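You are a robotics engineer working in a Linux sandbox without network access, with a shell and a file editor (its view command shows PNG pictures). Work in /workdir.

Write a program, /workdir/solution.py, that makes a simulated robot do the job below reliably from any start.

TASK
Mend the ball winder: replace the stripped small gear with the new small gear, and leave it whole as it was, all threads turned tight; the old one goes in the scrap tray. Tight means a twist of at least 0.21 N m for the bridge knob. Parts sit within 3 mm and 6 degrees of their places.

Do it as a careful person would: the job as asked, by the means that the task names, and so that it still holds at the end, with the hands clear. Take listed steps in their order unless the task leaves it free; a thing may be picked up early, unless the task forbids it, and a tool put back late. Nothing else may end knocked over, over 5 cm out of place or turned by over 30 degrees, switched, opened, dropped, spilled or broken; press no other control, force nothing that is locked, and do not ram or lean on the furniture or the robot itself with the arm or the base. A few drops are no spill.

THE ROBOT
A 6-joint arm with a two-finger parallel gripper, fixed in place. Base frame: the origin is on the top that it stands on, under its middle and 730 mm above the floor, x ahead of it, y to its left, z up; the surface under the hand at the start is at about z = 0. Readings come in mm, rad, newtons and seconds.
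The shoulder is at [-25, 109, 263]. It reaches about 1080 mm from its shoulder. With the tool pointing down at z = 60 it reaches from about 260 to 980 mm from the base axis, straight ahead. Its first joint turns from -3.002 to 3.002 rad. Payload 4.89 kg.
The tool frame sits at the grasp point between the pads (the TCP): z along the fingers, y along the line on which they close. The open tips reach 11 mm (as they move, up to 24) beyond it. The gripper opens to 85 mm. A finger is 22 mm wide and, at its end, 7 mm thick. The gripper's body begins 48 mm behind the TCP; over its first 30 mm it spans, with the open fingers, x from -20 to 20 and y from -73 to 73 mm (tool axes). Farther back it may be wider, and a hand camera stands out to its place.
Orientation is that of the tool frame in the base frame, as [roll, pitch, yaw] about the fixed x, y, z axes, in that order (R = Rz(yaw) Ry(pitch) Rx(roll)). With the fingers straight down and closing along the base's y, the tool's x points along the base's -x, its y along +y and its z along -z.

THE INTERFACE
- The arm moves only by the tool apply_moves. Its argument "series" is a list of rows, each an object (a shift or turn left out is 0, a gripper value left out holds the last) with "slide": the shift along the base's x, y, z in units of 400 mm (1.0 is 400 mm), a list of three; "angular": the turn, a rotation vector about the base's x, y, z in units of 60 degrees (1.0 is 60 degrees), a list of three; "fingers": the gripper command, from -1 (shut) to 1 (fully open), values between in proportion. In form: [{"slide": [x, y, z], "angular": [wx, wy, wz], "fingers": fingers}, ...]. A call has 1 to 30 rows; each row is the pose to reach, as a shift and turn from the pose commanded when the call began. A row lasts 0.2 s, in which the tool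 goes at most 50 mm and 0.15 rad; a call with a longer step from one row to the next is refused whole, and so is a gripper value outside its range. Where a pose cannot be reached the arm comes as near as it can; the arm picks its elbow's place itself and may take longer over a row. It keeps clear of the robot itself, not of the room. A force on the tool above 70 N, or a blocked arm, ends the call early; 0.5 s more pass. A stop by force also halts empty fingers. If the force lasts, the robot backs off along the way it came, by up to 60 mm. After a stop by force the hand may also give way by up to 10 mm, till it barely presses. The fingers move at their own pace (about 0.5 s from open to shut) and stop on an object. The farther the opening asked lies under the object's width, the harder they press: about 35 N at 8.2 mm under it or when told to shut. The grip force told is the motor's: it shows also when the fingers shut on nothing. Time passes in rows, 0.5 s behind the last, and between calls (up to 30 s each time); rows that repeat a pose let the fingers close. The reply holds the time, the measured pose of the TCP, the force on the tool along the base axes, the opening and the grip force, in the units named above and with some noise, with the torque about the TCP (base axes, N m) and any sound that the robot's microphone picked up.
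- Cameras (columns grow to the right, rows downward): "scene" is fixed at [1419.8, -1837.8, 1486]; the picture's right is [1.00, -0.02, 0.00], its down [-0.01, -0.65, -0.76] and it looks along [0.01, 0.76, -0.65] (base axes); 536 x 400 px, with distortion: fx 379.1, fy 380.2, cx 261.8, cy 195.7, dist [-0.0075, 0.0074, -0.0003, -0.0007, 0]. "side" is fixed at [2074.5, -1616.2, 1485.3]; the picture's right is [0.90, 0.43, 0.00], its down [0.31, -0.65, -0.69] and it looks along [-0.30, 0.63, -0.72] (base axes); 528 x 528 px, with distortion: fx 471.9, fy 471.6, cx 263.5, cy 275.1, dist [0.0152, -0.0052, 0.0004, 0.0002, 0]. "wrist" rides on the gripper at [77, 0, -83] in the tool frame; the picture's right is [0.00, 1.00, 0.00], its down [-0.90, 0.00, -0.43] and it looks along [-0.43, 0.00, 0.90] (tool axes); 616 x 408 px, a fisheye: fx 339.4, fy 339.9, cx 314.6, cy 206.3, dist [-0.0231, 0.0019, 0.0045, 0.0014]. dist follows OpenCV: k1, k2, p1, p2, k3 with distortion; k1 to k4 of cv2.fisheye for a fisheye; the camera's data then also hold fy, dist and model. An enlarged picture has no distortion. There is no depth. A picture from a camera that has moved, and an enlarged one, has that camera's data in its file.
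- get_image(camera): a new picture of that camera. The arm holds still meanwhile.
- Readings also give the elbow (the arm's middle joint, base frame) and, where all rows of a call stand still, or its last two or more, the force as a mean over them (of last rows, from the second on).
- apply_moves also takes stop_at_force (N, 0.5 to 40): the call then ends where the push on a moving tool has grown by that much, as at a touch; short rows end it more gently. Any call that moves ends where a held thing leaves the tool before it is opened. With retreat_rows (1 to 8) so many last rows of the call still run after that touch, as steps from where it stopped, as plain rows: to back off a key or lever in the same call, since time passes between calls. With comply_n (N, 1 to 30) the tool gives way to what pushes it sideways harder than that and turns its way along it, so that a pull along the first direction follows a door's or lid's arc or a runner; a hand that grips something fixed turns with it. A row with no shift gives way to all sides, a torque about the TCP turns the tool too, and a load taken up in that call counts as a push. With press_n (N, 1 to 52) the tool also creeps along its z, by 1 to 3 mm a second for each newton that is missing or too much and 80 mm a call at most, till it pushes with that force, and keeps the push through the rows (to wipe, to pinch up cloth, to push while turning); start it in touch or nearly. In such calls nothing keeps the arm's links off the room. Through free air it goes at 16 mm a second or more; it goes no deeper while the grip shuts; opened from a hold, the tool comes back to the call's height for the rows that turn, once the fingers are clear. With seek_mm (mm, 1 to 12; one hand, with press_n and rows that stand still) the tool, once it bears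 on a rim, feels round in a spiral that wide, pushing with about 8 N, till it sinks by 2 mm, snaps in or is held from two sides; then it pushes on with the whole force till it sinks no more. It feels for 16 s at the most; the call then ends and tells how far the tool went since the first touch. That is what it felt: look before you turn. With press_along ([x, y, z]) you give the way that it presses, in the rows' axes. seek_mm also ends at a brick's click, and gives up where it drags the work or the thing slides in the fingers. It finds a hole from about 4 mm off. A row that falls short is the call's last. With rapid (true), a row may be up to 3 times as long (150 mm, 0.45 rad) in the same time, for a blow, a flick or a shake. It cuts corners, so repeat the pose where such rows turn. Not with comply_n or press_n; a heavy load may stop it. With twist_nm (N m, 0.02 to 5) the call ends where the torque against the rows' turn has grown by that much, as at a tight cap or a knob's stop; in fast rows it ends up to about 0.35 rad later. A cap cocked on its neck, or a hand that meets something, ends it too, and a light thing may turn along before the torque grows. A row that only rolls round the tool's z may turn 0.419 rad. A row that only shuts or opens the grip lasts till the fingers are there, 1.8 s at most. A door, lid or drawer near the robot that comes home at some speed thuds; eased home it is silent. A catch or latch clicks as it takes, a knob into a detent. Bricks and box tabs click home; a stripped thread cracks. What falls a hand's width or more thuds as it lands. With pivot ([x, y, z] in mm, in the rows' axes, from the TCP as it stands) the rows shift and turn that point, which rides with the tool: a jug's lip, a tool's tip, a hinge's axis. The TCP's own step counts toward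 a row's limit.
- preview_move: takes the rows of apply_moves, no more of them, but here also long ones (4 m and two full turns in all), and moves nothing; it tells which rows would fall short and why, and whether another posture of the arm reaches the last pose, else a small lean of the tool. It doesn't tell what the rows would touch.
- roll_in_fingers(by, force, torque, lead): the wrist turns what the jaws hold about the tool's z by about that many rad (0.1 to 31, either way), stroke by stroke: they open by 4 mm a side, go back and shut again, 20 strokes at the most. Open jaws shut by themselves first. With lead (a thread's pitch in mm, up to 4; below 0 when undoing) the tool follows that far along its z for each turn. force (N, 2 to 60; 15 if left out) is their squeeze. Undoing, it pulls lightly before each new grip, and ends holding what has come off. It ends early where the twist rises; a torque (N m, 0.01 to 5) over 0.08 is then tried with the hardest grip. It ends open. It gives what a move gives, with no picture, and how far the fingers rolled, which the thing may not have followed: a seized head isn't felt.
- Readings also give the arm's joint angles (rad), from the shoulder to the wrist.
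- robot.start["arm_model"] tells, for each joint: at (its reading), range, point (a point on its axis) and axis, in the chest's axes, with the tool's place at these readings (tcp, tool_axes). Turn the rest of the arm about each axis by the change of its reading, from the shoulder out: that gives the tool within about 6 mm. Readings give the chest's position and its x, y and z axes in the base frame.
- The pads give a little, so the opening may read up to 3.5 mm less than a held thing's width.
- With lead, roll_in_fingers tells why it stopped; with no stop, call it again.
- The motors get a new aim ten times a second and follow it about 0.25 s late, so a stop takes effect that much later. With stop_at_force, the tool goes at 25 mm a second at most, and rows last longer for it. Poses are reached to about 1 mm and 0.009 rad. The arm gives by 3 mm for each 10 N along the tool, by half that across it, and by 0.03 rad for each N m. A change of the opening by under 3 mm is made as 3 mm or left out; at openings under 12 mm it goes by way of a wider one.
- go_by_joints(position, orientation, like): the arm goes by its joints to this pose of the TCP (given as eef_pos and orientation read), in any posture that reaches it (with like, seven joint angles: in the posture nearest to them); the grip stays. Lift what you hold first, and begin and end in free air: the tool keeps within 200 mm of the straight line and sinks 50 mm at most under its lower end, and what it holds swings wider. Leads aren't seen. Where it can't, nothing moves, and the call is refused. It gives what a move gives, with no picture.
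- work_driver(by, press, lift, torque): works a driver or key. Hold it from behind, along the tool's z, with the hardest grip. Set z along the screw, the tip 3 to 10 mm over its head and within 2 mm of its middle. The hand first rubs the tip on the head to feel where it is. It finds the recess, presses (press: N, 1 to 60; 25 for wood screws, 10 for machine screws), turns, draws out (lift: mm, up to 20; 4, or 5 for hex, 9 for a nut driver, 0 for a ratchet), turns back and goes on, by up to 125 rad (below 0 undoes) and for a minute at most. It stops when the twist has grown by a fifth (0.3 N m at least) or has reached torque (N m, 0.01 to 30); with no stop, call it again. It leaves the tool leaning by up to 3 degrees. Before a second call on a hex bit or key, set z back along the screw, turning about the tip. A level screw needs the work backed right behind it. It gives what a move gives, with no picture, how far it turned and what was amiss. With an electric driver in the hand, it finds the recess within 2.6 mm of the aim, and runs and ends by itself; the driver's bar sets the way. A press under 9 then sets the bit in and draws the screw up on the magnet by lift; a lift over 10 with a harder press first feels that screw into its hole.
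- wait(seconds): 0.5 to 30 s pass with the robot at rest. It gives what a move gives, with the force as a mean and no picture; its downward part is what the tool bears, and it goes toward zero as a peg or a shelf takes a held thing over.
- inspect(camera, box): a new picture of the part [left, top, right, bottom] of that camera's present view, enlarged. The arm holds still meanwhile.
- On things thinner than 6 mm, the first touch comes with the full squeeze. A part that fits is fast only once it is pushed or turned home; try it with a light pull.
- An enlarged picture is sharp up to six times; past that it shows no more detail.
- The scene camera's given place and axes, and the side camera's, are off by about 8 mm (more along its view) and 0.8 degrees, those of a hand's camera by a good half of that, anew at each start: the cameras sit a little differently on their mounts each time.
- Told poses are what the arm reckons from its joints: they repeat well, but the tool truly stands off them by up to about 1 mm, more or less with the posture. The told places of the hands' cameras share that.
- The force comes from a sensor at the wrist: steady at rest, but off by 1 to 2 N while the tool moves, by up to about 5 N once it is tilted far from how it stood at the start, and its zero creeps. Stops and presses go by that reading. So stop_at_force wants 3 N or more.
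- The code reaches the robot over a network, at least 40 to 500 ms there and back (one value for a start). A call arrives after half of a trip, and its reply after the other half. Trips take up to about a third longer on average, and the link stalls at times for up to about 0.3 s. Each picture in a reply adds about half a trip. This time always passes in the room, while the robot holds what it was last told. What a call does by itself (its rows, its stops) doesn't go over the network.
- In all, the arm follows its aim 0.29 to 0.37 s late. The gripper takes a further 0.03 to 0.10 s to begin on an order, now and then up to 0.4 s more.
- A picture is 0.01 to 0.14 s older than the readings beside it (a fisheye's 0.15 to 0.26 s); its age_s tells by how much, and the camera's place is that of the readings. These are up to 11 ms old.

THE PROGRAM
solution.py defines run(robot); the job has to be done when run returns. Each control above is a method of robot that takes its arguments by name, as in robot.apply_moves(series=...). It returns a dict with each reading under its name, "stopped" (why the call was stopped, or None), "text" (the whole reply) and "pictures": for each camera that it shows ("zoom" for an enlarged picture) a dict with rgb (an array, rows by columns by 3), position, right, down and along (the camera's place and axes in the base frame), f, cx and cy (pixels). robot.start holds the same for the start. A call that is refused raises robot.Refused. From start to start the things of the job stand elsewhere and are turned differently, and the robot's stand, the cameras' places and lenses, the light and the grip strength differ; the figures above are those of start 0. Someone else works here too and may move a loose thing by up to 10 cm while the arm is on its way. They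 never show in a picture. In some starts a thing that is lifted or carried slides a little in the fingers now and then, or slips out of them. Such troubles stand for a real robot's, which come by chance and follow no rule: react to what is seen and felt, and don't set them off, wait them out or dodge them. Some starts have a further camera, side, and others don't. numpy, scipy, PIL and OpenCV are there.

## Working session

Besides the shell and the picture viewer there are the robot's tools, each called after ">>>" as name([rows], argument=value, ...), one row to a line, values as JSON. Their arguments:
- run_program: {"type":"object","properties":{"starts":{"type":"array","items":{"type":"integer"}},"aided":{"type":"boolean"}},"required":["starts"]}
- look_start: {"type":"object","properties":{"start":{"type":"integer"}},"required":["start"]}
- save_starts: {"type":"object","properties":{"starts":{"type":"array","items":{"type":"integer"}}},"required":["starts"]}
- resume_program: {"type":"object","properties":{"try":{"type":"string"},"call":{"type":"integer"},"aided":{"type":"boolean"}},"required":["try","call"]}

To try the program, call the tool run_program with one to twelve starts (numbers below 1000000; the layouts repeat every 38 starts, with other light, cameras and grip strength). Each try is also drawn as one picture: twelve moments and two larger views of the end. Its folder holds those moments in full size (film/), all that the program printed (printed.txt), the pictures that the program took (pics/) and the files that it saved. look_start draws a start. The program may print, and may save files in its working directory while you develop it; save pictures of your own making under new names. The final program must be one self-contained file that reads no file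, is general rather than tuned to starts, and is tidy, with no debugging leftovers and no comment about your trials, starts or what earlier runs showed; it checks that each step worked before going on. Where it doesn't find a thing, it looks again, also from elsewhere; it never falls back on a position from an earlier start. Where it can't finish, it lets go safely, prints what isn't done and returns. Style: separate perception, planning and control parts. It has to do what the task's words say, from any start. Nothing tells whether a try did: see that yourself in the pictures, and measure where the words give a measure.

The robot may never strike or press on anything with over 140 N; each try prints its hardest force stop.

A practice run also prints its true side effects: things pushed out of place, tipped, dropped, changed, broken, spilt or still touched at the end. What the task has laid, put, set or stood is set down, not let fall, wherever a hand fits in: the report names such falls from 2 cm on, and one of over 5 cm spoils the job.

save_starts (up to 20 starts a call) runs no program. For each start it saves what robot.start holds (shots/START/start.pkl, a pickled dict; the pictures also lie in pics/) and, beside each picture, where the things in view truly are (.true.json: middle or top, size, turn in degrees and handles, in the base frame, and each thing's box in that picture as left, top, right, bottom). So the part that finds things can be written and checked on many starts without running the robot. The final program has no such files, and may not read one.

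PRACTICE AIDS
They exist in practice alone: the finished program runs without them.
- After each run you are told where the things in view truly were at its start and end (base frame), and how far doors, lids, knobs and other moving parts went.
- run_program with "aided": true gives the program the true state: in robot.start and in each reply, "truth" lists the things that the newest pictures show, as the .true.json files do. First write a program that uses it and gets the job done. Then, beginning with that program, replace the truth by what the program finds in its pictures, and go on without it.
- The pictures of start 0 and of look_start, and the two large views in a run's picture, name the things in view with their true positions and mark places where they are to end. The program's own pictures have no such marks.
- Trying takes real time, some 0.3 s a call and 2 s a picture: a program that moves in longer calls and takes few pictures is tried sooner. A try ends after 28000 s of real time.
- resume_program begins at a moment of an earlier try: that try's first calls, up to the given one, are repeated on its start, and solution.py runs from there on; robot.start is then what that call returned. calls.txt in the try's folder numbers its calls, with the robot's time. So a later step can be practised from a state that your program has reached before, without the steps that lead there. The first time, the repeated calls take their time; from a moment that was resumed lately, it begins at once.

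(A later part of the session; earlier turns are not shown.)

```bash
cd /workdir && cat src/e_planning.py
```

```text
# ======================================================================================
# Planning
# ======================================================================================

STANDOFF = 60.0    # the hand comes to a grasp, and leaves it, along its fingers from this far
HEADROOM = 15.0    # kept under the hand and its load on the way
LINK_ROOM = 75.0   # kept round the axes of the arm's links
STEADY = 25.0      # let go at a smaller lean, a part settles upright
TILTS = np.arange(-50, 71)   # those of the hand that are of use


class Trouble(Exception):
    """A step did not go as planned."""


class Kinematics:
    """The arm's joints, to tell which poses it takes up with ease."""

    MOST_BACKWARD = -0.19   # rad; the upper arm is kept from leaning into the room behind
    WRIST = (0, 0, -242)    # where the last two axes meet, in the tool frame

    def __init__(self, start):
        model, chest = start["arm_model"], np.array(start["chest position"])
        real = np.any(model["axis"], axis=1)
        self.angles, self.limits, self.axes = (np.array(model[key])[real] for key in ("at", "range", "axis"))
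        self.points = np.array(model["point"])[real] + chest
        self.tool = shift(*(chest + model["tcp"]))
        self.tool[:3, :3] = np.transpose(model["tool_axes"])

    def polar(self, pose):
        """A tool pose as radius, bearing and height about the first joint, and azimuth, tilt and roll."""
        x, y = pose[:2, 3] - self.points[0, :2]
        turns = Rotation.from_matrix((pose @ DOWN)[:3, :3]).as_euler("ZYX")
        return np.r_[np.hypot(x, y), np.arctan2(y, x), pose[2, 3], turns]

    def cartesian(self, polar):
        radius, bearing, height, *turns = polar
        place = self.points[0, :2] + radius * np.array([np.cos(bearing), np.sin(bearing)])
        return shift(*place, height) @ twist(Rotation.from_euler("ZYX", turns).as_rotvec()) @ DOWN

    def forward(self, angles):
        """For many sets of joint angles: the tool's poses, the Jacobians, and a point on each joint's axis."""
        frames, axes, points = np.tile(LEVEL, (len(angles), 1, 1)), [], []
        for axis, point, turned in zip(self.axes, self.points, (angles - self.angles).T):
            axes.append(frames[:, :3, :3] @ axis)
            points.append(apply(frames, point))
            frames = frames @ shift(*point) @ nudge(np.outer(turned, [0, 0, 0, *axis])) @ shift(*-point)
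        tools = frames @ self.tool
        columns = [np.c_[np.cross(axis, origin(tools) - point), 300 * axis] for axis, point in zip(axes, points)]
        return tools, np.stack(columns, axis=2), points

    def solve(self, poses, bend):
        """For each pose: whether it is within easy reach, the elbow bent by so much; and points along the links."""
        change = np.array([self.polar(pose) for pose in poses]) - self.polar(self.tool)
        angles, poses = np.tile(self.angles, (len(poses), 1)), np.array(poses)
        angles[:, 0] += change[:, 1]
        angles[:, 5] += change[:, 1] - change[:, 3]
        for _ in range(12):
            tools, jacobians, joints = self.forward(angles)
            turns = Rotation.from_matrix(poses[:, :3, :3] @ tools[:, :3, :3].transpose(0, 2, 1)).as_rotvec()
            errors = np.c_[origin(poses) - origin(tools), 300 * turns]
            steps = (np.linalg.pinv(jacobians) @ errors[..., None])[..., 0]
            angles += steps / np.maximum(np.abs(steps).max(axis=1, keepdims=True) / 0.4, 1)
        inside = ((angles > self.limits[:, 0] + 0.05) & (angles < self.limits[:, 1] - 0.05)).all(axis=1)
        supple = (angles[:, 2] > bend) & (np.sin(angles[:, 4]) > 0.25) & (angles[:, 1] > self.MOST_BACKWARD)
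        chain = [*joints[2:5], apply(poses, self.WRIST)]
        links = np.concatenate([np.linspace(*link, 8, axis=1) for link in zip(chain, chain[1:])], axis=1)
        return (np.abs(errors).max(axis=1) < 1) & inside & supple, links


def intrusion(relief, pose, points):
    """How deep some points reach into a relief; below 0 if they stay clear."""
    placed = apply(pose, points)
    return (under(relief, placed) - placed[:, 2]).max()


def taut(heights):
    """The lowest line without dips that stays above the heights."""
    stations = np.arange(len(heights))
    corners = np.vstack([np.c_[stations, heights], [(0, -1), (stations[-1], -1)]])
    top = sorted(index for index in ConvexHull(corners).vertices if index < len(heights))
    return np.interp(stations, top, heights[top])


def standoff(tool):
    return tool @ shift(z=-STANDOFF)


def carried(tool, change):
    """A tool pose that goes along with a thing's small move, but turns only about the vertical."""
    slide, rotvec = between(tool, change @ tool)
    return moved(tool, slide, rotvec * UP)


def strain(tilts):
    """By how many degrees the hand tilts more than is comfortable."""
    return np.maximum(np.maximum(tilts - 56, -30 - tilts), 0)


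TILTED = np.array([facing(0, tilt) for tilt in TILTS])


class Hold:
    """How a part sits between the pads: its pose in the tool frame, and its width there."""

    def __init__(self, part, pose, width):
        off = wrapped(heading(inverse(pose), "y") - heading(part.grasp, "y"))
        self.pose = pose @ turn("z", part.period * round(off / part.period) if part.period else off)
        self.part, self.width, self.opening = part, width, round(width + 14)

    @classmethod
    def usual(cls, part):
        return cls(part, inverse(part.grasp), part.width)

    def tool(self, place):
        """The tool's pose when the part is at a place."""
        return place @ inverse(self.pose)

    @property
    def points(self):
        return apply(self.pose, self.part.shape.skin)

    @property
    def is_usual(self):
        """Whether the part can be put on its post as it is held."""
        mm, degrees = (2.5, 4) if self.part.joint == "screws" else (6, 7)
        slide, rotvec = between(self.part.grasp, self.tool(LEVEL))
        return np.linalg.norm(slide) < mm and (np.degrees(np.abs(rotvec)) < (degrees, degrees, 12)).all()

    @property
    def has_room(self):
        """Whether the open hand gets round the part without touching it."""
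        return all(piece.depth(self.points + gap * UP).max() < -1
                   for piece in hand(self.opening).pieces for gap in (0, 15, 30))

    @cached_property
    def rest(self):
        """The part's pose when set down at the origin, upright if it can be and else lying; and a cost for that."""
        poses = TILTED @ self.pose
        foot = apply(poses, self.part.shape.hull)[..., 2].min(axis=1)
        fingers = apply(TILTED, hand(round(self.width)).hull)[..., 2].min(axis=1)
        upright = lean(poses) < STEADY
        costs = np.hypot(lean(poses) - self.part.lying * ~upright, strain(TILTS)) + 90 * ~upright
        best = (costs + 1000 * (fingers < foot - 3)).argmin()
        x, y, _ = self.part.middle(poses[best])
        return shift(-x, -y, -min(foot[best], fingers[best])) @ poses[best], costs[best]

    def rest_at(self, azimuth):
        """The same pose, turned to have its x axis in that direction."""
        return turn("z", azimuth - heading(self.rest[0])) @ self.rest[0]


class Planner:
    YAWS = (0, -15, 15, -40, 40, -65, 65, -90, 90, -135, 135, 180)   # at which a part may be set down
    OVERVIEWS = (((-170, -45), (250, -45)), ((-330, -45), (45, -140), (400, -45)), ((-120, 90), (200, 90)))

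    def __init__(self, start, scene):
        self.scene = scene
        self.arm = Kinematics(start)
        self.lens = inverse(tool_pose(start)) @ camera_pose(start["pictures"]["wrist"])
        self.shunned = []   # points near which nothing is to be set down

    @property
    def along(self):
        """The direction of the winder's x; till that is found, one that has the hand face ahead."""
        return heading(self.scene.poses[WINDER]) if WINDER in self.scene.poses else -FRONT

    def reaches(self, poses, bend=0.4):
        """For each pose, whether the arm takes it up with ease and has room there."""
        easy, links = self.arm.solve(poses, bend)
        return easy & (self.scene.room(links).min(axis=1) > LINK_ROOM)

    def can_work(self, tool, opening, relief):
        """Whether the open hand has room at a pose, and the arm reaches it and the space over it."""
        return (max(intrusion(relief, pose, hand(opening).skin) for pose in (tool, standoff(tool))) < 1
                and self.reaches([tool, standoff(tool), raised(standoff(tool), 60)]).all())

    def route(self, start, goal, load):
        """A low arc from above the start to above the goal, on which the load's points stay clear."""
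        count = int(max(distance(start, goal) / 8, angle(start, goal) / 2)) + 2
        relief, arch = self.scene.relief(HEADROOM), np.sin(np.linspace(0, np.pi, count))
        for rise, bulge in product((0, 70, 140), (0, 60, 120, -60)):
            polars = np.linspace(self.arm.polar(start), self.arm.polar(goal), count)
            polars[:, 0] += bulge * arch
            poses = [self.arm.cartesian(polar) for polar in polars]
            lifts = np.array([max(intrusion(relief, pose, load) + HEADROOM, 0) for pose in poses])
            path = [raised(pose, lift) for pose, lift in zip(poses, taut(lifts) + rise * np.sqrt(np.abs(arch)))]
            easy = self.reaches(path, bend=0.1)
            if easy[easy.argmax():].all():
                return path
        raise Trouble("the arm finds no way there")

    # ---- Where to look from ----

    def viewpoint(self, target, span, azimuths=(0, -40, 40), tilts=(25, 10, 45)):
        """A tool pose from which a point shows above the fingers; None if none is within reach."""
        seen_at = apply(self.lens @ turn("x", 12), (0, 0, span))
        poses = [shift(*target) @ facing(self.along + FRONT + azimuth, tilt) @ shift(*-seen_at)
                 for azimuth in azimuths for tilt in tilts]
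        return next(compress(poses, self.reaches(poses)), None)

    def lookouts(self):
        """Poses from which to search for the winder."""
        return [self.viewpoint(apply(turn("z", bearing), (560, 0, 0)), 510) for bearing in (65, 55, 45, 20, -5)]

    def overviews(self, places):
        """Poses from which the mat is seen; the places are in the winder's frame."""
        return [self.viewpoint(apply(self.scene.poses[WINDER], (x, y, 0)), 400) for x, y in places]

    def sides(self, target, span):
        """Poses from which a point is seen from several sides."""
        return [self.viewpoint(target, span, *turns) for turns in (
            ((70, 50, 30), (0, 15, 30)), ((-70, -50, -30), (0, 15, 30)), ((0,), (0, 10, 25)), ((0, 25, -25), (55, 45)))]

    # ---- How to take a part ----

    def usual_grasps(self, part):
        """The usual grasp of an upright part, at each of the turns that leave it as it is; the handiest first."""
        pose = self.scene.poses[part]
        turned = [levelled(pose) @ turn("z", spin) for spin in np.arange(0, 359, part.period or 15)]
        turned.sort(key=lambda each: abs(wrapped(heading(each) - self.along)))
        return [(each @ part.grasp, Hold.usual(part)) for each in turned if lean(pose) < UPRIGHT]

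    def pinches(self, part):
        """The ways to take a part by its handles, first those from which it is best set upright."""
        pose, rated = self.scene.poses[part], []
        first, step = (heading(pose, "y"), 90) if part.period == 360 else (heading(pose, "z"), 15)
        for azimuth in first + np.arange(0, 360, step):
            askew = abs(facing(azimuth)[:3, 1] @ pose[:3, 2])
            if askew > 0.5:
                continue
            for (*point, width), tilt, bite in product(part.handles, TILTS[::10], (9, 5)):
                tool = shift(*apply(pose, point)) @ facing(azimuth, tilt) @ shift(z=bite - fingertip(width))
                hold = Hold(part, inverse(tool) @ pose, width)
                awkward = strain(tilt) + 0.15 * abs(tilt) + 0.05 * abs(wrapped(azimuth - self.along - FRONT))
                rated.append((hold.rest[1] + awkward + 400 * askew - bite, tool, hold))
        return [(tool, hold) for _, tool, hold in sorted(rated, key=lambda entry: entry[0]) if hold.has_room]

    def grasp(self, part):
        """The tool's pose at which to take a part, and the hold that it gives."""
        if self.scene.height_on_post(part) is not None:
            return levelled(self.scene.poses[part]) @ part.grasp, Hold.usual(part)
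        for grasps, margin in ((self.usual_grasps, 8), (self.usual_grasps, 2), (self.pinches, 3)):
            relief = self.scene.relief(margin, without=[part])
            for tool, hold in grasps(part):
                if self.can_work(tool, hold.opening, relief):
                    return tool, hold
        raise Trouble("the hand has no room to take it")

    # ---- Where to set it down ----

    def place_in_tray(self, hold):
        floor = shift(*origin(self.scene.poses[TRAY]) + TRAY_FLOOR * UP)
        relief = np.maximum(self.scene.relief(8, without=[TRAY]), self.scene.relief())
        for yaw in self.YAWS:
            place = floor @ hold.rest_at(self.along + yaw)
            if self.can_work(hold.tool(place), hold.opening, relief):
                return place
        raise Trouble("the hand cannot get to the scrap tray")

    def lanes(self):
        """The poses at which the hand is still to work beside the winder."""
        lanes, scrap = [self.scene.home(NEW_GEAR) @ NEW_GEAR.grasp], Hold.usual(OLD_GEAR)
        with suppress(Trouble):
            if self.scene.is_home(OLD_GEAR):
                lanes.append(scrap.tool(self.place_in_tray(scrap)))
                lanes.append(self.grasp(NEW_GEAR)[0])
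        return lanes

    def parking(self, hold):
        """Where to set a part down, leaving room for the bulkier parts that are still to come off."""
        lanes, booked = self.lanes(), []
        for later in (BRIDGE, PLATTER):
            if self.scene.is_home(OLD_GEAR) and self.scene.is_home(later):
                booked.append((later.shape, self.free_spot(Hold.usual(later), booked, lanes)))
                lanes.append(booked[-1][1] @ later.grasp)
        return self.free_spot(hold, booked, lanes)

    def free_spot(self, hold, booked, lanes):
        """The free place on the mat nearest to a part's home; things there must stay under the lanes."""
        part, home = hold.part, hold.part.middle(self.scene.home(hold.part))
        ceiling = np.full(GRID.shape[:2], np.inf, np.float32)
        pieces = [apply(tool, piece.points) for tool in lanes for piece in hand(50).pieces]
        for points in sorted(pieces, key=lambda points: -points[:, 2].min()):
            paint(ceiling, cells(points), points[:, 2].min(), 20)
        inland = cv2.distanceTransform(self.scene.mat, cv2.DIST_L2, 5) * CELL
        places = GRID[::6, ::6][self.scene.mat[::6, ::6] > 0]
        for point in self.shunned:
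            places = places[np.linalg.norm(places - point[:2], axis=1) > 50]
        places = np.c_[places, np.full(len(places), MAT_TOP)]
        for spacing in (40, 28, 18, 10):
            relief, rated = self.scene.relief(spacing, extra=booked), []
            for yaw in self.YAWS:
                rest = hold.rest_at(self.along + yaw)
                points = places[:, None] + apply(rest, part.shape.skin[::3])
                free = ((under(relief, points) <= MAT_TOP) & (under(inland, points) > 0.8 * spacing)
                        & (under(ceiling, points) > points[..., 2] + 10)).all(axis=1)
                rated += [(np.linalg.norm(place - home) + 3 * abs(yaw), place, rest) for place in places[free]]
            rated.sort(key=lambda entry: entry[0])
            relief = self.scene.relief(spacing / 2, extra=booked)
            for first in range(0, len(rated), 200):
                spots = np.array([shift(*place) @ rest for _, place, rest in rated[first:first + 200]])
                tools = hold.tool(spots)
                for spot in spots[self.reaches(tools) & self.reaches(raised(tools, 170))]:
                    if self.can_work(hold.tool(spot), hold.opening, relief):
                        return spot
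        raise Trouble(f"there is no free place for the {part.name}")
```

```bash
cd /workdir && cat src/f_control.py src/g_job.py
```

```text
# ======================================================================================
# Control
# ======================================================================================

FULL_OPENING = 85.0
MOST_ROWS = 30
BRISK, CAREFUL, GUARDED, FEELING = 45.0, 30.0, 5.0, 1.5   # mm a row


def spaced(path, step, swing=0.14):
    """Poses along a path, after its first, that lie at most `step` mm and `swing` rad apart."""
    legs = [max(distance(*leg) / step, np.radians(angle(*leg)) / swing) + 1e-9 for leg in zip(path, path[1:])]
    ends = np.r_[0, np.cumsum(legs)]
    stations = np.interp(np.linspace(0, ends[-1], int(np.ceil(ends[-1])) + 1)[1:], ends, np.arange(len(path)))
    indices = np.minimum(stations.astype(int), len(legs) - 1)
    return [blend(path[index], path[index + 1], station - index) for index, station in zip(indices, stations)]


class Arm:
    """The robot's controls in terms of poses. `aim` is the pose last commanded."""

    def __init__(self, robot):
        self.robot = robot
        self.reading = robot.start
        self.aim = self.pose
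        self.sounds = ""

    @property
    def pose(self):
        return tool_pose(self.reading)

    @property
    def force(self):
        return np.array(self.reading.get("mean force") or self.reading["ft_force"])

    @property
    def opening(self):
        return self.reading["width"]

    @property
    def holds(self):
        return self.reading["gripper_force"] > 10 and self.opening > 4

    def ask(self, control, **arguments):
        try:
            return getattr(self.robot, control)(**arguments)
        except self.robot.Refused as refusal:
            raise Trouble(f"the robot refused: {refusal}") from refusal

    def call(self, control, **arguments):
        """Work a control that moves; gives the reason why it stopped early, if it did."""
        self.reading = self.ask(control, **arguments)
        self.aim = self.pose
        self.sounds += str(self.reading.get("heard") or "")
        stopped = self.reading["stopped"] or ""
        if "left the tool" in stopped:
            raise Trouble("it slipped from the fingers")
        return stopped

    def run(self, start, poses, opening=None, **limits):
        """Run from `start` through the poses, a row each. Tells whether one of the limits stopped the arm."""
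        for first in range(0, len(poses), MOST_ROWS):
            batch = poses[first:first + MOST_ROWS]
            rows = [{"slide": (slide / 400).tolist(), "angular": (rotvec / np.radians(60)).tolist()}
                    for slide, rotvec in (between(start, pose) for pose in batch)]
            if opening is not None:
                rows[0]["fingers"] = 2 * opening / FULL_OPENING - 1
            stopped = self.call("apply_moves", series=rows, **limits)
            if stopped and not (limits and "asked" in stopped):
                raise Trouble(stopped)
            if stopped:
                return True
            if "out of reach" in self.reading["text"]:
                raise Trouble("the arm fell short")
            start = self.aim = batch[-1]
        return False

    def follow(self, path, step, opening=None):
        """Go through free air: straight to the path's beginning, and on along it."""
        lead = spaced([self.pose, path[0]], step)
        rest = spaced(path, step) if len(path) > 1 else []
        self.run(self.pose, lead + lead[-1:] * (len(lead) > 1) + rest + path[-1:] * 2, opening)

    def creep(self, goal, force=6.0, step=GUARDED):
        """Go straight to a pose until something is touched; tells whether something was."""
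        return self.run(self.pose, spaced([self.pose, goal], step, 0.05) + [goal] * 2, stop_at_force=force)

    def push(self, slide, step=FEELING, **limits):
        """Shift the aim, so that the arm's give loads whatever the tool is in touch with."""
        goal = moved(self.aim, slide)
        return self.run(self.aim, spaced([self.aim, goal], step) + [goal] * 2, **limits)

    def grip(self, opening):
        self.run(self.aim, [self.aim] * 3, opening)

    def shut_on(self, width):
        """Shut the fingers; tells whether they met something of that width."""
        self.grip(0)
        return self.holds and abs(self.opening - width) < 4.5

    def seek(self):
        self.call("apply_moves", series=[{}] * 3, press_n=8, press_along=[0, 0, -1], seek_mm=5)


class Eyes:
    """The wrist camera."""

    def __init__(self, arm):
        self.arm = arm
        self.mount = LEVEL

    def look(self):
        picture = self.arm.ask("get_image", camera="wrist")["pictures"]["wrist"]
        return View(picture, self.arm.pose, self.arm.opening, self.mount)

    def zoom(self, view, shape, pose, margin=0.6):
        """An enlarged picture of a shape, from where the view was taken."""
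        size = np.array(view.rgb.shape[1::-1])
        pixels = np.clip(view.project(apply(pose, shape.skin)), 0, size)
        half = np.clip(margin * np.ptp(pixels, axis=0).max(), 55, 150)
        middle = np.clip((pixels.min(axis=0) + pixels.max(axis=0)) / 2, half, size - half)
        box = np.r_[middle - half, middle + half].astype(int).tolist()
        picture = self.arm.ask("inspect", camera="wrist", box=box)["pictures"]["zoom"]
        return View(picture, self.arm.pose, self.arm.opening, self.mount)



class Mender:
    """The job, step by step. A step that fails raises Trouble."""

    ATTEMPTS = 10
    TIGHT = 0.38   # N m

    def __init__(self, robot):
        self.arm = Arm(robot)
        self.eyes = Eyes(self.arm)
        self.scene = Scene()
        self.planner = Planner(robot.start, self.scene)
        self.hold = None   # of the part that is between the fingers

    # ---- Getting about ----

    def lift(self):
        """Raise the held part clear of all that is under it; tells whether it came."""
        start = self.arm.pose
        for _ in range(3):
            rise = intrusion(self.scene.relief(4), self.arm.pose, self.hold.points) + HEADROOM
            if rise < 4:
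                return True
            if self.arm.creep(raised(self.arm.pose, rise), 12):
                self.arm.creep(start)
                return False
            self.look()
        return False

    def fly(self, goal, opening=None):
        """Go to a pose, or to as near over it as the way is free."""
        load = hand(round(max(self.arm.opening, opening or 0))).skin
        if self.hold:
            if not self.lift():
                raise Trouble("it does not come off")
            load = np.vstack([load, self.hold.points])
        self.arm.follow(self.planner.route(self.arm.pose, goal, load), CAREFUL if self.hold else BRISK, opening)

    def travel(self, goal, opening=None):
        self.fly(goal, opening)
        if distance(self.arm.pose, goal) > 3 and self.arm.creep(goal):
            raise Trouble("the hand met something on its way")

    # ---- Looking ----

    def look(self):
        """A picture. It also brings the pose of the part between the fingers up to date."""
        view = self.eyes.look()
        if self.hold:
            part, held = self.hold.part, self.hold.pose
            if not self.arm.holds:
                raise Trouble("it is no longer between the fingers")
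            fit = sight_in_hand([self.eyes.zoom(view, part.shape, view.tool @ held), view], self.scene, part, held)
            if fit.support > POSSIBLE:
                self.hold = Hold(part, fit.pose, self.hold.width)
            view.load = [(part.shape, view.tool @ self.hold.pose)]
        return view

    def tour(self, poses):
        """Pictures from those of the poses that there are."""
        for pose in poses:
            if pose is not None:
                self.fly(pose, None if self.hold else FULL_OPENING)
                yield self.look()

    def examine(self, thing, guess):
        """The best fit of a thing to near pictures, from several sides, of the place where it is guessed to be."""
        views = []
        for view in self.tour(self.planner.sides(thing.middle(guess), 170 + 1.5 * thing.shape.size)):
            views += [view, self.eyes.zoom(view, thing.shape, guess, 0.8)]
            views[-1].load = view.load
        return next(iter(search(views, self.scene, thing) if views else ()), NO_FIT)

    def pursue(self, thing, views):
        """Look closer at whatever may be a thing in some pictures; tells whether it was found."""
        hints = [fit.pose for fit in search(views, self.scene, thing) if fit.support > POSSIBLE] if views else []
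        best = NO_FIT
        for index in distinct(np.array([thing.middle(hint) for hint in hints]), 3, 40):
            best = best_of([best, self.examine(thing, hints[index])])
            if best.support > LIKELY:
                break
        if best.support > SURE:
            self.scene.put(thing, best.pose)
        return best.support > SURE

    def find(self, thing):
        """Look for a thing from several places, first over the one where it was."""
        rounds = [self.planner.overviews(places) for places in self.planner.OVERVIEWS]
        if thing in self.scene.poses:
            rounds.insert(0, [self.planner.viewpoint(thing.middle(self.scene.poses[thing]) * [1, 1, 0], 320)])
            if thing is not WINDER:
                del self.scene.poses[thing]
        if not any(self.pursue(thing, list(self.tour(poses))) for poses in rounds):
            raise Trouble(f"the {thing.name} was not found")

    def locate(self, thing):
        """Bring a thing's pose up to date from where the hand is; tells whether it is still where it was."""
        before, view = self.scene.poses[thing], self.look()
        height = self.scene.height_on_post(thing)
        for each in (thing,) if height is None else (WINDER, thing):
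            if height is None or each is WINDER:
                fit = sight([view], self.scene, each, self.scene.poses[each])
            else:
                fit = sight_on_post([view], self.scene, each, height)
            if not stands(fit, [view], self.scene, each):
                self.find(each)
                return False
            self.scene.put(each, fit.pose)
        return alike(before, self.scene.poses[thing], 5, 15)

    def survey(self):
        """Find the winder, calibrate the camera on it, and find the mat, the new gear and the tray."""
        fits = map(search_winder, self.tour(self.planner.lookouts()))
        fit = next((fit for fit in fits if fit.support > LIKELY), None)
        if fit is None:
            raise Trouble("the winder was not found")
        self.scene.put(WINDER, fit.pose)
        self.scene.fixtures = [(BACKDROP, fit.pose)]
        for part in (*COVERING, OLD_GEAR):
            self.scene.put(part, self.scene.home(part))
        overviews = list(self.tour(self.planner.overviews(self.planner.OVERVIEWS[0])))
        sides = list(self.tour(self.planner.sides(apply(fit.pose, (45, 0, 30)), 330)))
        fit = calibrate(overviews + sides, fit.pose)
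        if fit.support < SURE:
            raise Trouble("the pictures of the winder do not agree")
        self.eyes.mount = fit.mount
        self.scene.put(WINDER, fit.pose)
        self.scene.map_mat(overviews)
        for thing in (TRAY, NEW_GEAR):
            if not self.pursue(thing, overviews):
                self.find(thing)

    # ---- Taking and letting go ----

    def reach_for(self, part):
        """Bring the open fingers round a part, following it if it is moved meanwhile. Gives its width there."""
        for _ in range(self.ATTEMPTS):
            if part not in self.scene.poses:
                self.find(part)
            (tool, hold), pose = self.planner.grasp(part), self.scene.poses[part]
            self.travel(standoff(tool), hold.opening)
            if not self.locate(part):
                continue
            tool, pose = carried(tool, self.scene.poses[part] @ inverse(pose)), self.scene.poses[part]
            self.arm.follow([standoff(tool)], CAREFUL)
            self.arm.creep(tool)
            if distance(self.arm.pose, tool) < 2.5:
                view = self.look()
                views = [self.eyes.zoom(view, part.shape, pose), view]
                fit = sight(views, self.scene, part, pose)
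                goal = carried(tool, fit.pose @ inverse(pose))
                if distance(goal, tool) < 3 and stands(fit, views, self.scene, part):
                    self.scene.put(part, fit.pose)
                    self.arm.creep(goal, step=FEELING)
                    return hold.width
            self.arm.follow([standoff(tool)], CAREFUL)
        raise Trouble("the hand does not get round it")

    def take(self, part):
        """Grip a part and lift it clear of its post or of the ground."""
        width = self.reach_for(part)
        on_post = self.scene.height_on_post(part) is not None
        held = inverse(self.arm.pose) @ self.scene.poses.pop(part)
        self.hold = Hold(part, held, width)
        if part.joint == "screws" and on_post:
            self.unscrew()
        elif not self.arm.shut_on(width):
            self.release()
            raise Trouble("the fingers missed it")
        if part.joint == "snaps" and on_post and self.arm.push(14 * UP, stop_at_force=24):
            raise Trouble("it does not pop off")
        if not self.lift():
            raise Trouble("it does not come off")

    def release(self):
        """Open the fingers and draw them back."""
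        hold, self.hold = self.hold, None
        self.scene.put(hold.part, self.arm.pose @ hold.pose)
        self.arm.grip(hold.opening)
        self.arm.follow([standoff(self.arm.pose)], CAREFUL / 2)

    def set_down(self, place):
        """Lower the held part, which hangs over the place, until it is borne; let go, and see how it lies."""
        part, tool = self.hold.part, self.hold.tool(place)
        ground = under(self.scene.relief(), part.middle(place))
        if self.arm.creep(raised(tool, 5)) or not self.arm.creep(raised(tool, -14), 4, FEELING):
            raise Trouble("it did not come to stand where expected")
        self.release()
        self.scene.put(part, raised(levelled(place), ground - place[2, 3]) if lean(place) < STEADY else place)
        self.locate(part)

    def park(self):
        """Stand the held part on a free place of the mat."""
        part = self.hold.part
        for _ in range(self.ATTEMPTS):
            planned, place = self.hold, self.planner.parking(self.hold)
            self.travel(planned.tool(raised(place, HEADROOM + 3)))
            self.look()
            if alike(planned.pose, self.hold.pose, 4, 5):
                break
        self.planner.shunned.append(part.middle(place))   # and stays so if something unseen lies there
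        self.set_down(place)
        self.planner.shunned.pop()
        if lean(self.scene.poses[part]) > UPRIGHT:
            raise Trouble("it does not stand upright yet")

    def scrap(self):
        part = self.hold.part
        for _ in range(self.ATTEMPTS):
            self.travel(standoff(self.hold.tool(raised(self.planner.place_in_tray(self.hold), 40))))
            if self.locate(TRAY):
                break
        place = self.planner.place_in_tray(self.hold)
        self.travel(self.hold.tool(raised(place, 40)))
        self.set_down(place)
        self.locate(TRAY)
        *aside, height = part.middle(inverse(self.scene.poses[TRAY]) @ self.scene.poses[part])
        if np.abs(aside).max() > 30 or height > 35:
            raise Trouble("it is not in the scrap tray")

    # ---- Putting parts on ----

    def above_home(self):
        return origin(inverse(self.scene.home(self.hold.part)) @ self.arm.pose @ self.hold.pose)[2]

    def line_up(self, tip):
        """Hold the part right over a post, a little above its tip."""
        part = self.hold.part
        spin = turn("z", np.ptp(SWEEP) * (part.joint == "screws"))

        def aim():
            if not self.hold.is_usual:
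                raise Trouble("it has to be set down and taken anew")
            return self.hold.tool(raised(self.scene.home(part), tip + HEADROOM - part.home[2, 3]) @ spin)

        if tip == part.tips[0]:
            self.travel(aim())
        for _ in range(self.ATTEMPTS):
            if distance(self.arm.pose, aim()) > 3 and self.arm.creep(aim()):
                raise Trouble("it met something over its post")
            if not self.locate(WINDER):
                raise Trouble("the winder has been moved")
            close = alike(self.arm.pose, aim(), 2, 1.5)
            self.arm.creep(aim(), step=FEELING)
            if close:
                return
        raise Trouble("it does not line up with its post")

    def slide_on(self, rest):
        """Lower the held part on its post, giving way to the side, till it bears at most `rest` above its home."""
        part, unloaded, sought = self.hold.part, self.arm.force, 0
        for _ in range(25):
            height = self.above_home()
            at_tip = min(abs(height + part.home[2, 3] - tip) for tip in part.tips) < HEADROOM + 2
            slow = at_tip or height < rest + 14
            depth = 18 if slow else min(height - rest - 10, 45)
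            aside = (self.arm.force - unloaded) * [1, 1, 0]
            if np.linalg.norm(aside) > 2:
                self.arm.push(0.12 * aside)
            if not self.arm.push(-depth * UP, FEELING if slow else GUARDED, stop_at_force=7):
                continue
            stuck = height - self.above_home() < 1.5
            if stuck:
                self.look()
            if self.above_home() < rest:
                return
            if stuck:
                sought += 1
                if sought > 2:
                    break
                self.arm.seek()
        raise Trouble("it does not go down on its post")

    def snap_on(self):
        for depth in (7, 2, 2):
            self.arm.push(-depth * UP, 1.0)
            if "snap" in self.arm.sounds:
                break
        self.arm.push(origin(self.arm.pose) - origin(self.arm.aim))
        if "snap" not in self.arm.sounds:
            raise Trouble("it does not snap home")

    def put_on(self):
        part = self.hold.part
        for tip in part.tips:
            self.line_up(tip)
        self.arm.sounds = ""
        self.slide_on({"slides": 2.0, "snaps": 3.5, "screws": 10.0}[part.joint])
        if part.joint == "snaps":
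            self.snap_on()
        if part.joint == "screws":
            self.screw_on()
        self.release()
        self.scene.put(part, self.scene.home(part))
        self.locate(part)
        if not self.scene.is_home(part):
            raise Trouble("it does not sit in its place")

    # ---- The knobs ----

    def knob_hand(self, centre, azimuth):
        return shift(*centre) @ facing(self.planner.along + FRONT + azimuth)

    def regrip(self, centre, azimuth):
        """Open the fingers, swing them round the knob to an azimuth, and shut them."""
        here, there = moved(self.arm.aim, centre - origin(self.arm.aim)), self.knob_hand(centre, azimuth)
        self.arm.run(self.arm.aim, [here] * 2 + spaced([here, there], BRISK, 0.4) + [there], self.hold.opening - 2)
        if not self.arm.shut_on(self.hold.width):
            raise Trouble("the fingers missed it")

    def stroke(self, centre, azimuth, load=0.0, **limits):
        """Turn the gripped knob to an azimuth, then pull it by `load` mm of the arm's give."""
        goal = self.knob_hand(centre, azimuth)
        rows = spaced([self.arm.aim, goal], BRISK, 0.4) + [raised(goal, load)] * 3
        return self.arm.run(self.arm.aim, rows, **limits)

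    def unscrew(self):
        """Turn the knob that the fingers are round off its stud."""
        self.arm.aim = self.arm.pose
        centre, unloaded = origin(self.arm.pose), self.arm.force
        for _ in range(30):
            self.regrip(centre, SWEEP[0])
            centre = centre + LEAD * UP
            self.stroke(centre + 0.5 * UP, SWEEP[1], load=3.0)
            if self.arm.pose[2, 3] > centre[2] + 2.2 and self.arm.force[2] > unloaded[2] - 2.5:
                return
        raise Trouble("it does not come off its stud")

    def screw_on(self):
        """Turn the held knob, which rests on its stud, down to the bridge and tight."""
        centre, unloaded = origin(self.arm.pose), self.arm.force
        self.arm.push(-UP)
        self.stroke(centre - (LEAD + 1) * UP, SWEEP[0], load=4.0)
        if self.arm.force[2] > unloaded[2] - 3:
            raise Trouble("its thread does not take")
        centre = centre - LEAD * UP
        for _ in range(25):
            self.regrip(centre, SWEEP[1])
            centre = centre - LEAD * UP
            if self.stroke(centre - 0.5 * UP, SWEEP[0], twist_nm=0.15):
                break
        if abs(self.above_home()) > 2.5:
            raise Trouble("it did not come down to the bridge")
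        there, tight = self.knob_hand(origin(self.arm.pose), 125), 0
        for _ in range(5):
            self.arm.grip(self.hold.opening - 2)
            self.arm.run(self.arm.pose, spaced([self.arm.pose, there], BRISK, 0.4) + [there])
            stopped = self.arm.call("roll_in_fingers", by=1.2, force=60, torque=self.TIGHT, lead=THREAD_PITCH)
            tight = tight + 1 if "torque asked" in stopped else 0
            if tight == 2:
                return
        raise Trouble("it does not get tight")

    # ---- The whole job ----

    def recover(self):
        """After a trouble, free the hand of its part. Tells whether that was parked; else it is looked for."""
        part = self.hold.part
        if self.arm.holds and self.lift():
            self.park()
            return True
        self.release()
        self.find(part)
        return False

    def move(self, part, deliver):
        """Take a part and deliver it, trying anew after each trouble."""
        for _ in range(self.ATTEMPTS):
            try:
                if not (self.hold and self.recover() and deliver == self.park):
                    self.take(part)
                    deliver()
                return
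            except Trouble as trouble:
                print(f"{part.name}: {trouble}")
        raise Trouble(f"the {part.name} could not be moved")

    def steps(self):
        """The job's steps in their order: what each is called, and what does it."""
        moves = [("take off the", part, self.park) for part in COVERING] + [("scrap the", OLD_GEAR, self.scrap)]
        moves += [("put on the", part, self.put_on) for part in (NEW_GEAR, *reversed(COVERING))]
        return [("survey the bench", self.survey)] + [
            (f"{words} {part.name}", partial(self.move, part, deliver)) for words, part, deliver in moves]

    def withdraw(self):
        """Set down whatever is still held, and take the hand away."""
        with suppress(Trouble):
            if self.hold and self.arm.holds:
                self.park()
        with suppress(Trouble):
            if self.hold:
                if self.arm.holds:
                    self.arm.creep(raised(self.arm.pose, -self.arm.pose[2, 3]), 4)
                self.release()
            if WINDER in self.scene.poses:
                next(self.tour(self.planner.overviews([(45, 0)])), None)


def run(robot):
    mender = Mender(robot)
    steps = mender.steps()
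    try:
        while steps:
            steps[0][1]()
            del steps[0]
        print("The winder is mended.")
    except Trouble as trouble:
        print(f"Stopped, because {trouble}. Not done: {', '.join(words for words, _ in steps)}.")
    finally:
        mender.withdraw()
```

```bash
cd /workdir && cat src/c_perception.py src/d_scene.py
```

```text
# ======================================================================================
# Perception
# ======================================================================================

def tool_pose(reading):
    return shift(*reading["eef_pos"]) @ twist(Rotation.from_euler("xyz", reading["orientation"]).as_rotvec())


def camera_pose(picture):
    axes = np.c_[picture["right"], picture["down"], picture["along"]]
    return shift(*picture["position"]) @ twist(Rotation.from_matrix(axes).as_rotvec())


class View:
    """A picture of the wrist camera. `mount` corrects the camera's told pose."""

    def __init__(self, picture, tool, opening, mount):
        self.rgb = np.asarray(picture["rgb"], np.uint8)
        self.told = camera_pose(picture)
        self.focal = np.array([picture["f"], picture.get("fy", picture["f"])])
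        self.centre = np.array([picture["cx"], picture["cy"]])
        self.fisheye = list(picture["dist"]) if picture.get("model") == "fisheye" else None
        self.tool, self.opening, self.mount = tool, opening, mount
        self.load = []   # the shape and pose of what the hand holds, once that is known
        smooth = cv2.GaussianBlur(self.rgb.astype(np.float32), (0, 0), 0.9 if self.fisheye else 1.5)
        self.lab = cv2.cvtColor(smooth / 255, cv2.COLOR_RGB2Lab) * np.float32([1, 1.3, 1])

    @cached_property
    def colours(self):
        """Each pixel's warmth, pinkness and brightness, as logarithms and measured against the mat."""
        red, green, blue = cv2.split(np.log(cv2.GaussianBlur(np.float32(self.rgb), (0, 0), 1.3) + 4))
        colours = np.dstack([red - blue, red + blue - 2 * green, green])
        greenest = red - green < np.percentile(red - green, 4) + 0.04
        return colours - np.median(colours[greenest], axis=0)

    @lru_cache(maxsize=12)
    def shows(self, colour):
        """Which pixels have a colour. Those that are overexposed may have any light one."""
        light = colour[2][1] >= 1.5
        return within(self.colours, colour) | (light & (cv2.blur(self.rgb.max(axis=2), (3, 3)) > 246))

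    @property
    def camera(self):
        return self.told @ self.mount

    def project(self, points, camera=None):
        local = apply(inverse(self.camera if camera is None else camera), points)
        across, depth = local[..., :2], local[..., 2:]
        if not self.fisheye:
            return self.centre + self.focal * across / np.maximum(depth, 1e-3)
        radius = np.hypot(across[..., :1], across[..., 1:]) + 1e-9
        off_axis = np.arctan2(radius, depth)
        bent = off_axis * np.polyval([*self.fisheye[::-1], 1], off_axis ** 2)
        return self.centre + self.focal * across * (bent / radius)

    def contains(self, pixels, border=3):
        return ((pixels > border) & (pixels < np.array(self.rgb.shape[1::-1]) - 1 - border)).all(axis=1)

    def visible(self, points, others=()):
        """Which points are hidden neither by the hand nor by the other (shape, pose) pairs."""
        shown = self.contains(self.project(points))
        blockers = [(hand(round(self.opening)), self.tool, 1.0)] + [(*other, -0.4) for other in (*others, *self.load)]
        for shape, pose, grown in blockers:
            local, eye = apply(inverse(pose), points), apply(inverse(pose), origin(self.camera))
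            for piece in shape.pieces:
                if piece.depth(eye) < -15:
                    shown[shown] = ~piece.hides(local[shown], eye, grown)
        return shown

    def owners(self, solids):
        """For each pixel, a number for the piece of a (shape, pose) pair that it shows; 1 for the hand, else 0."""
        chart = np.zeros(self.rgb.shape[:2], np.uint8)
        skins = [apply(pose, piece.skin) for shape, pose in solids for piece in shape.pieces]
        numbered = list(enumerate(sorted(skins, key=lambda skin: skin[:, 2].max()), start=2))
        numbered += [(1, apply(self.tool, piece.skin)) for piece in hand(round(self.opening)).pieces[-4:]]
        numbered += [(1, apply(pose, piece.skin)) for shape, pose in self.load for piece in shape.pieces]
        for number, skin in numbered:
            ahead = skin[apply(inverse(self.camera), skin)[:, 2] > 5]
            if len(ahead):
                paint(chart, self.project(ahead), number, 3)
        return chart


def sample(image, pixels):
    pixels = np.float32(pixels)
    return cv2.remap(image, pixels[..., 0], pixels[..., 1], cv2.INTER_LINEAR, borderMode=cv2.BORDER_REPLICATE)


def pick(image, pixels, *channels):
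    """An image's values at the nearest pixels."""
    column, row = np.moveaxis(np.clip(pixels + 0.5, 0, np.array(image.shape[1::-1]) - 1).astype(int), -1, 0)
    return image[(row, column, *channels)]


def within(colours, bounds):
    low, high = np.moveaxis(np.float32(bounds), -1, 0)
    return ((colours > low) & (colours < high)).all(axis=-1)


def edge_points(view, shape, pose, others):
    """Visible points, evenly spaced in the picture, on a shape's edges; and the edges' directions and slack."""
    eye = apply(inverse(pose), origin(view.camera))
    lines = [(piece.outline(eye), piece.slack) for piece in shape.pieces if piece.slack < ROUGH]
    lines += [(np.stack([mark, np.roll(mark, -1, axis=0)], axis=1), EXACT) for mark in shape.marks]
    starts, ends = np.vstack([segments for segments, _ in lines]).transpose(1, 0, 2)
    slack = np.concatenate([np.full(len(segments), slack) for segments, slack in lines])
    lengths = view.focal[0] * np.linalg.norm(unit(ends - eye) - unit(starts - eye), axis=1)
    stations = np.arange(1.0, lengths.sum(), 3.0 if view.fisheye else 6.0)
    leg = np.searchsorted(np.cumsum(lengths), stations)
    points = ends[leg] + (starts - ends)[leg] * ((np.cumsum(lengths)[leg] - stations) / lengths[leg])[:, None]
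    shown = view.visible(apply(pose, points + 2.0 * unit(eye - points)), [(shape, pose), *others])
    return points[shown], unit(ends - starts)[leg][shown], slack[leg][shown]


@dataclass
class Edges:
    """Points of a shape, each with the nearby edge of a picture that it should lie on."""
    view: View
    points: np.ndarray
    normals: np.ndarray
    targets: np.ndarray
    noise: np.ndarray
    strength: np.ndarray

    def misses(self, pose, camera):
        """The distances to the edges, in units of the noise to be expected."""
        pixels = self.view.project(apply(pose, self.points), camera)
        return ((pixels - self.targets) * self.normals).sum(axis=1) / self.noise


def match_edges(view, shape, pose, others, reach):
    """Search across a shape's projected edges, `reach` mm to either side, for the picture's edges."""
    points, directions, slack = edge_points(view, shape, pose, others)
    if len(points) < 8:
        return None
    pixels = view.project(apply(pose, points))
    along = unit(view.project(apply(pose, points + 0.1 * directions)) - pixels)
    normals = np.c_[along[:, 1], -along[:, 0]]
    scale = view.focal[0] / np.linalg.norm(apply(pose, points) - origin(view.camera), axis=1)
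    span = np.maximum(reach * scale, 2.5)
    offsets = np.arange(-np.ceil(span.max()) - 2, np.ceil(span.max()) + 2.1, 0.5)
    across = pixels[:, None] + offsets[:, None] * normals[:, None]
    profile = sum(sample(view.lab, across + side * along[:, None]) for side in (-1.5, 0, 1.5)) / 3
    steep = np.linalg.norm(profile[:, 4:] - profile[:, :-4], axis=2) / 2
    offsets, rows = offsets[2:-2], np.arange(len(points))
    crest = (steep > np.roll(steep, 1, axis=1)) & (steep >= np.roll(steep, -1, axis=1))
    crest[:, [0, -1]] = False
    merit = crest * np.sqrt(steep) * np.exp(-(offsets / span[:, None]) ** 2)
    best = np.clip(merit.argmax(axis=1), 1, len(offsets) - 2)
    before, peak, after = (steep[rows, best + k] for k in (-1, 0, 1))
    found = offsets[best] + np.clip(0.25 * (after - before) / np.maximum(2 * peak - before - after, 1e-6), -0.5, 0.5)
    strength = np.clip((peak - 0.6) / 1.5, 0, 1) * crest[rows, best]
    return Edges(view, points, normals, pixels + found[:, None] * normals, np.hypot(0.35, slack * scale), strength)


@dataclass
class Fit:
    pose: np.ndarray
    support: float
    mount: np.ndarray


POSSIBLE, SURE, LIKELY, CERTAIN = 0.3, 0.5, 0.7, 0.85   # grades of support
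NO_FIT = Fit(LEVEL, 0.0, LEVEL)


def best_of(fits):
    return max(fits, key=lambda fit: fit.support, default=NO_FIT)


def fit_edges(views, shapes, pose, freedom, reaches, others=(), pivot=None, mount_freedom=(0,) * 6):
    """Move a group of shapes until its edges lie on those of the pictures.

    `shapes` holds (shape, pose in the group) pairs. `freedom` tells how far the group may be off,
    in mm and degrees along and about the axes of `pivot`; `mount_freedom` the same for the camera.
    `support` in the result is the share of visible edge points that the pictures confirm.
    """
    spread = np.r_[freedom, mount_freedom] * np.tile(np.repeat([1, np.pi / 180], 3), 2)
    free = np.flatnonzero(spread)
    pivot = pose if pivot is None else pivot
    relative, first_mount = inverse(pivot) @ pose, views[0].mount

    def unpack(values):
        step = np.zeros(12)
        step[free] = values * spread[free]
        return pivot @ nudge(step[:6]) @ relative, first_mount @ nudge(step[6:])

    def misses(values):
        group, mount = unpack(values)
        return np.concatenate([edges.misses(group @ place, edges.view.told @ mount) for edges, place in matches])

    values, support = np.zeros(len(free)), 0.0
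    for reach in reaches:
        group, mount = unpack(values)
        placed = [(shape, group @ place) for shape, place in shapes]
        matches = []
        for view in views:
            view.mount = mount
            for index, (shape, place) in enumerate(shapes):
                edges = match_edges(view, shape, group @ place, [*others, *placed[:index], *placed[index + 1:]], reach)
                matches += [(edges, place)] if edges else []
        if not matches:
            return Fit(pose, 0.0, first_mount)
        strength = np.concatenate([edges.strength for edges, _ in matches])
        slopes = np.stack([misses(values + step) - misses(values) for step in 1e-3 * np.eye(len(free))], axis=1) / 1e-3
        for width in np.geomspace(max(3 * reach, 1.5), max(0.6 * reach, 1.0), 6):
            errors = misses(values)
            weighted = slopes.T * (0.1 * strength / (1 + (errors / width) ** 2) ** 2)
            values = values - np.linalg.solve(weighted @ slopes + np.eye(len(free)), weighted @ errors + values)
        support = np.mean((np.abs(misses(values)) < 2.5) * strength)
    return Fit(unpack(values)[0], support, unpack(values)[1])



class Scene:
    """What is known of the bench: where the things and the mat are."""

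    def __init__(self):
        self.poses = {}
        self.fixtures = []
        self.mat = np.zeros(GRID.shape[:2], np.uint8)

    def home(self, part):
        return self.poses[WINDER] @ part.home

    def height_on_post(self, part):
        """How far above its home a part is on its post; None if it is elsewhere."""
        if not isinstance(part, Part) or part not in self.poses:
            return None
        *aside, height = origin(inverse(self.home(part)) @ self.poses[part])
        threaded = np.hypot(*aside) < 4 and lean(self.poses[part]) < UPRIGHT
        return height if threaded and -4 < height < part.tips[0] - part.home[2, 3] + 2 else None

    def is_home(self, part):
        height = self.height_on_post(part)
        return height is not None and abs(height) < 2.0

    def put(self, thing, pose):
        """Note a thing's pose. The winder takes along what is on its posts."""
        if thing is WINDER and WINDER in self.poses:
            for part in [part for part in self.poses if self.height_on_post(part) is not None]:
                self.poses[part] = pose @ inverse(self.poses[WINDER]) @ self.poses[part]
        self.poses[thing] = pose

    def members(self, thing):
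        """The things that are seen as one with a thing, each with its pose in that thing's frame."""
        return {thing: LEVEL} | {part: part.home for part in self.poses if thing is WINDER and self.is_home(part)}

    def solids(self, without=()):
        return [(thing.shape, pose) for thing, pose in self.poses.items() if thing not in without] + self.fixtures

    def room(self, points):
        """How far, at least, some points are from the mat and from all things."""
        gaps = [-piece.depth(apply(inverse(pose), points)) for shape, pose in self.solids() for piece in shape.pieces]
        return np.min([points[..., 2] - MAT_TOP, *gaps], axis=0)

    def relief(self, margin=0.0, without=(), extra=()):
        """A map of the heights of the bench and all on it, each thing widened by the margin."""
        chart = np.float32(self.mat * MAT_TOP if self.mat.any() else self.mat + MAT_TOP)
        pieces = [apply(pose, piece.points) for shape, pose in [*self.solids(without), *extra]
                  for piece in shape.pieces if shape not in without]
        for points in sorted(pieces, key=lambda points: points[:, 2].max()):
            paint(chart, cells(points), points[:, 2].max(), margin)
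        return chart

    def map_mat(self, views):
        points = np.c_[GRID[2::4, 2::4].reshape(-1, 2), np.full(self.mat.size // 16, MAT_TOP)]
        green = np.zeros(len(points), bool)
        for view in views:
            eye = origin(view.camera)
            seen = np.linalg.norm(points - eye, axis=1) < 2 * eye[2]
            seen[seen] = view.visible(points[seen])
            green |= seen & pick(view.shows(GREEN), view.project(points))
        green = cv2.morphologyEx(np.uint8(green).reshape(len(GRID) // 4, -1), cv2.MORPH_OPEN, np.ones((3, 3)))
        _, labels, stats, _ = cv2.connectedComponentsWithStats(green)
        paint(self.mat, cells(points[labels.ravel() == 1 + stats[1:, cv2.CC_STAT_AREA].argmax()]), 1, 2)
```

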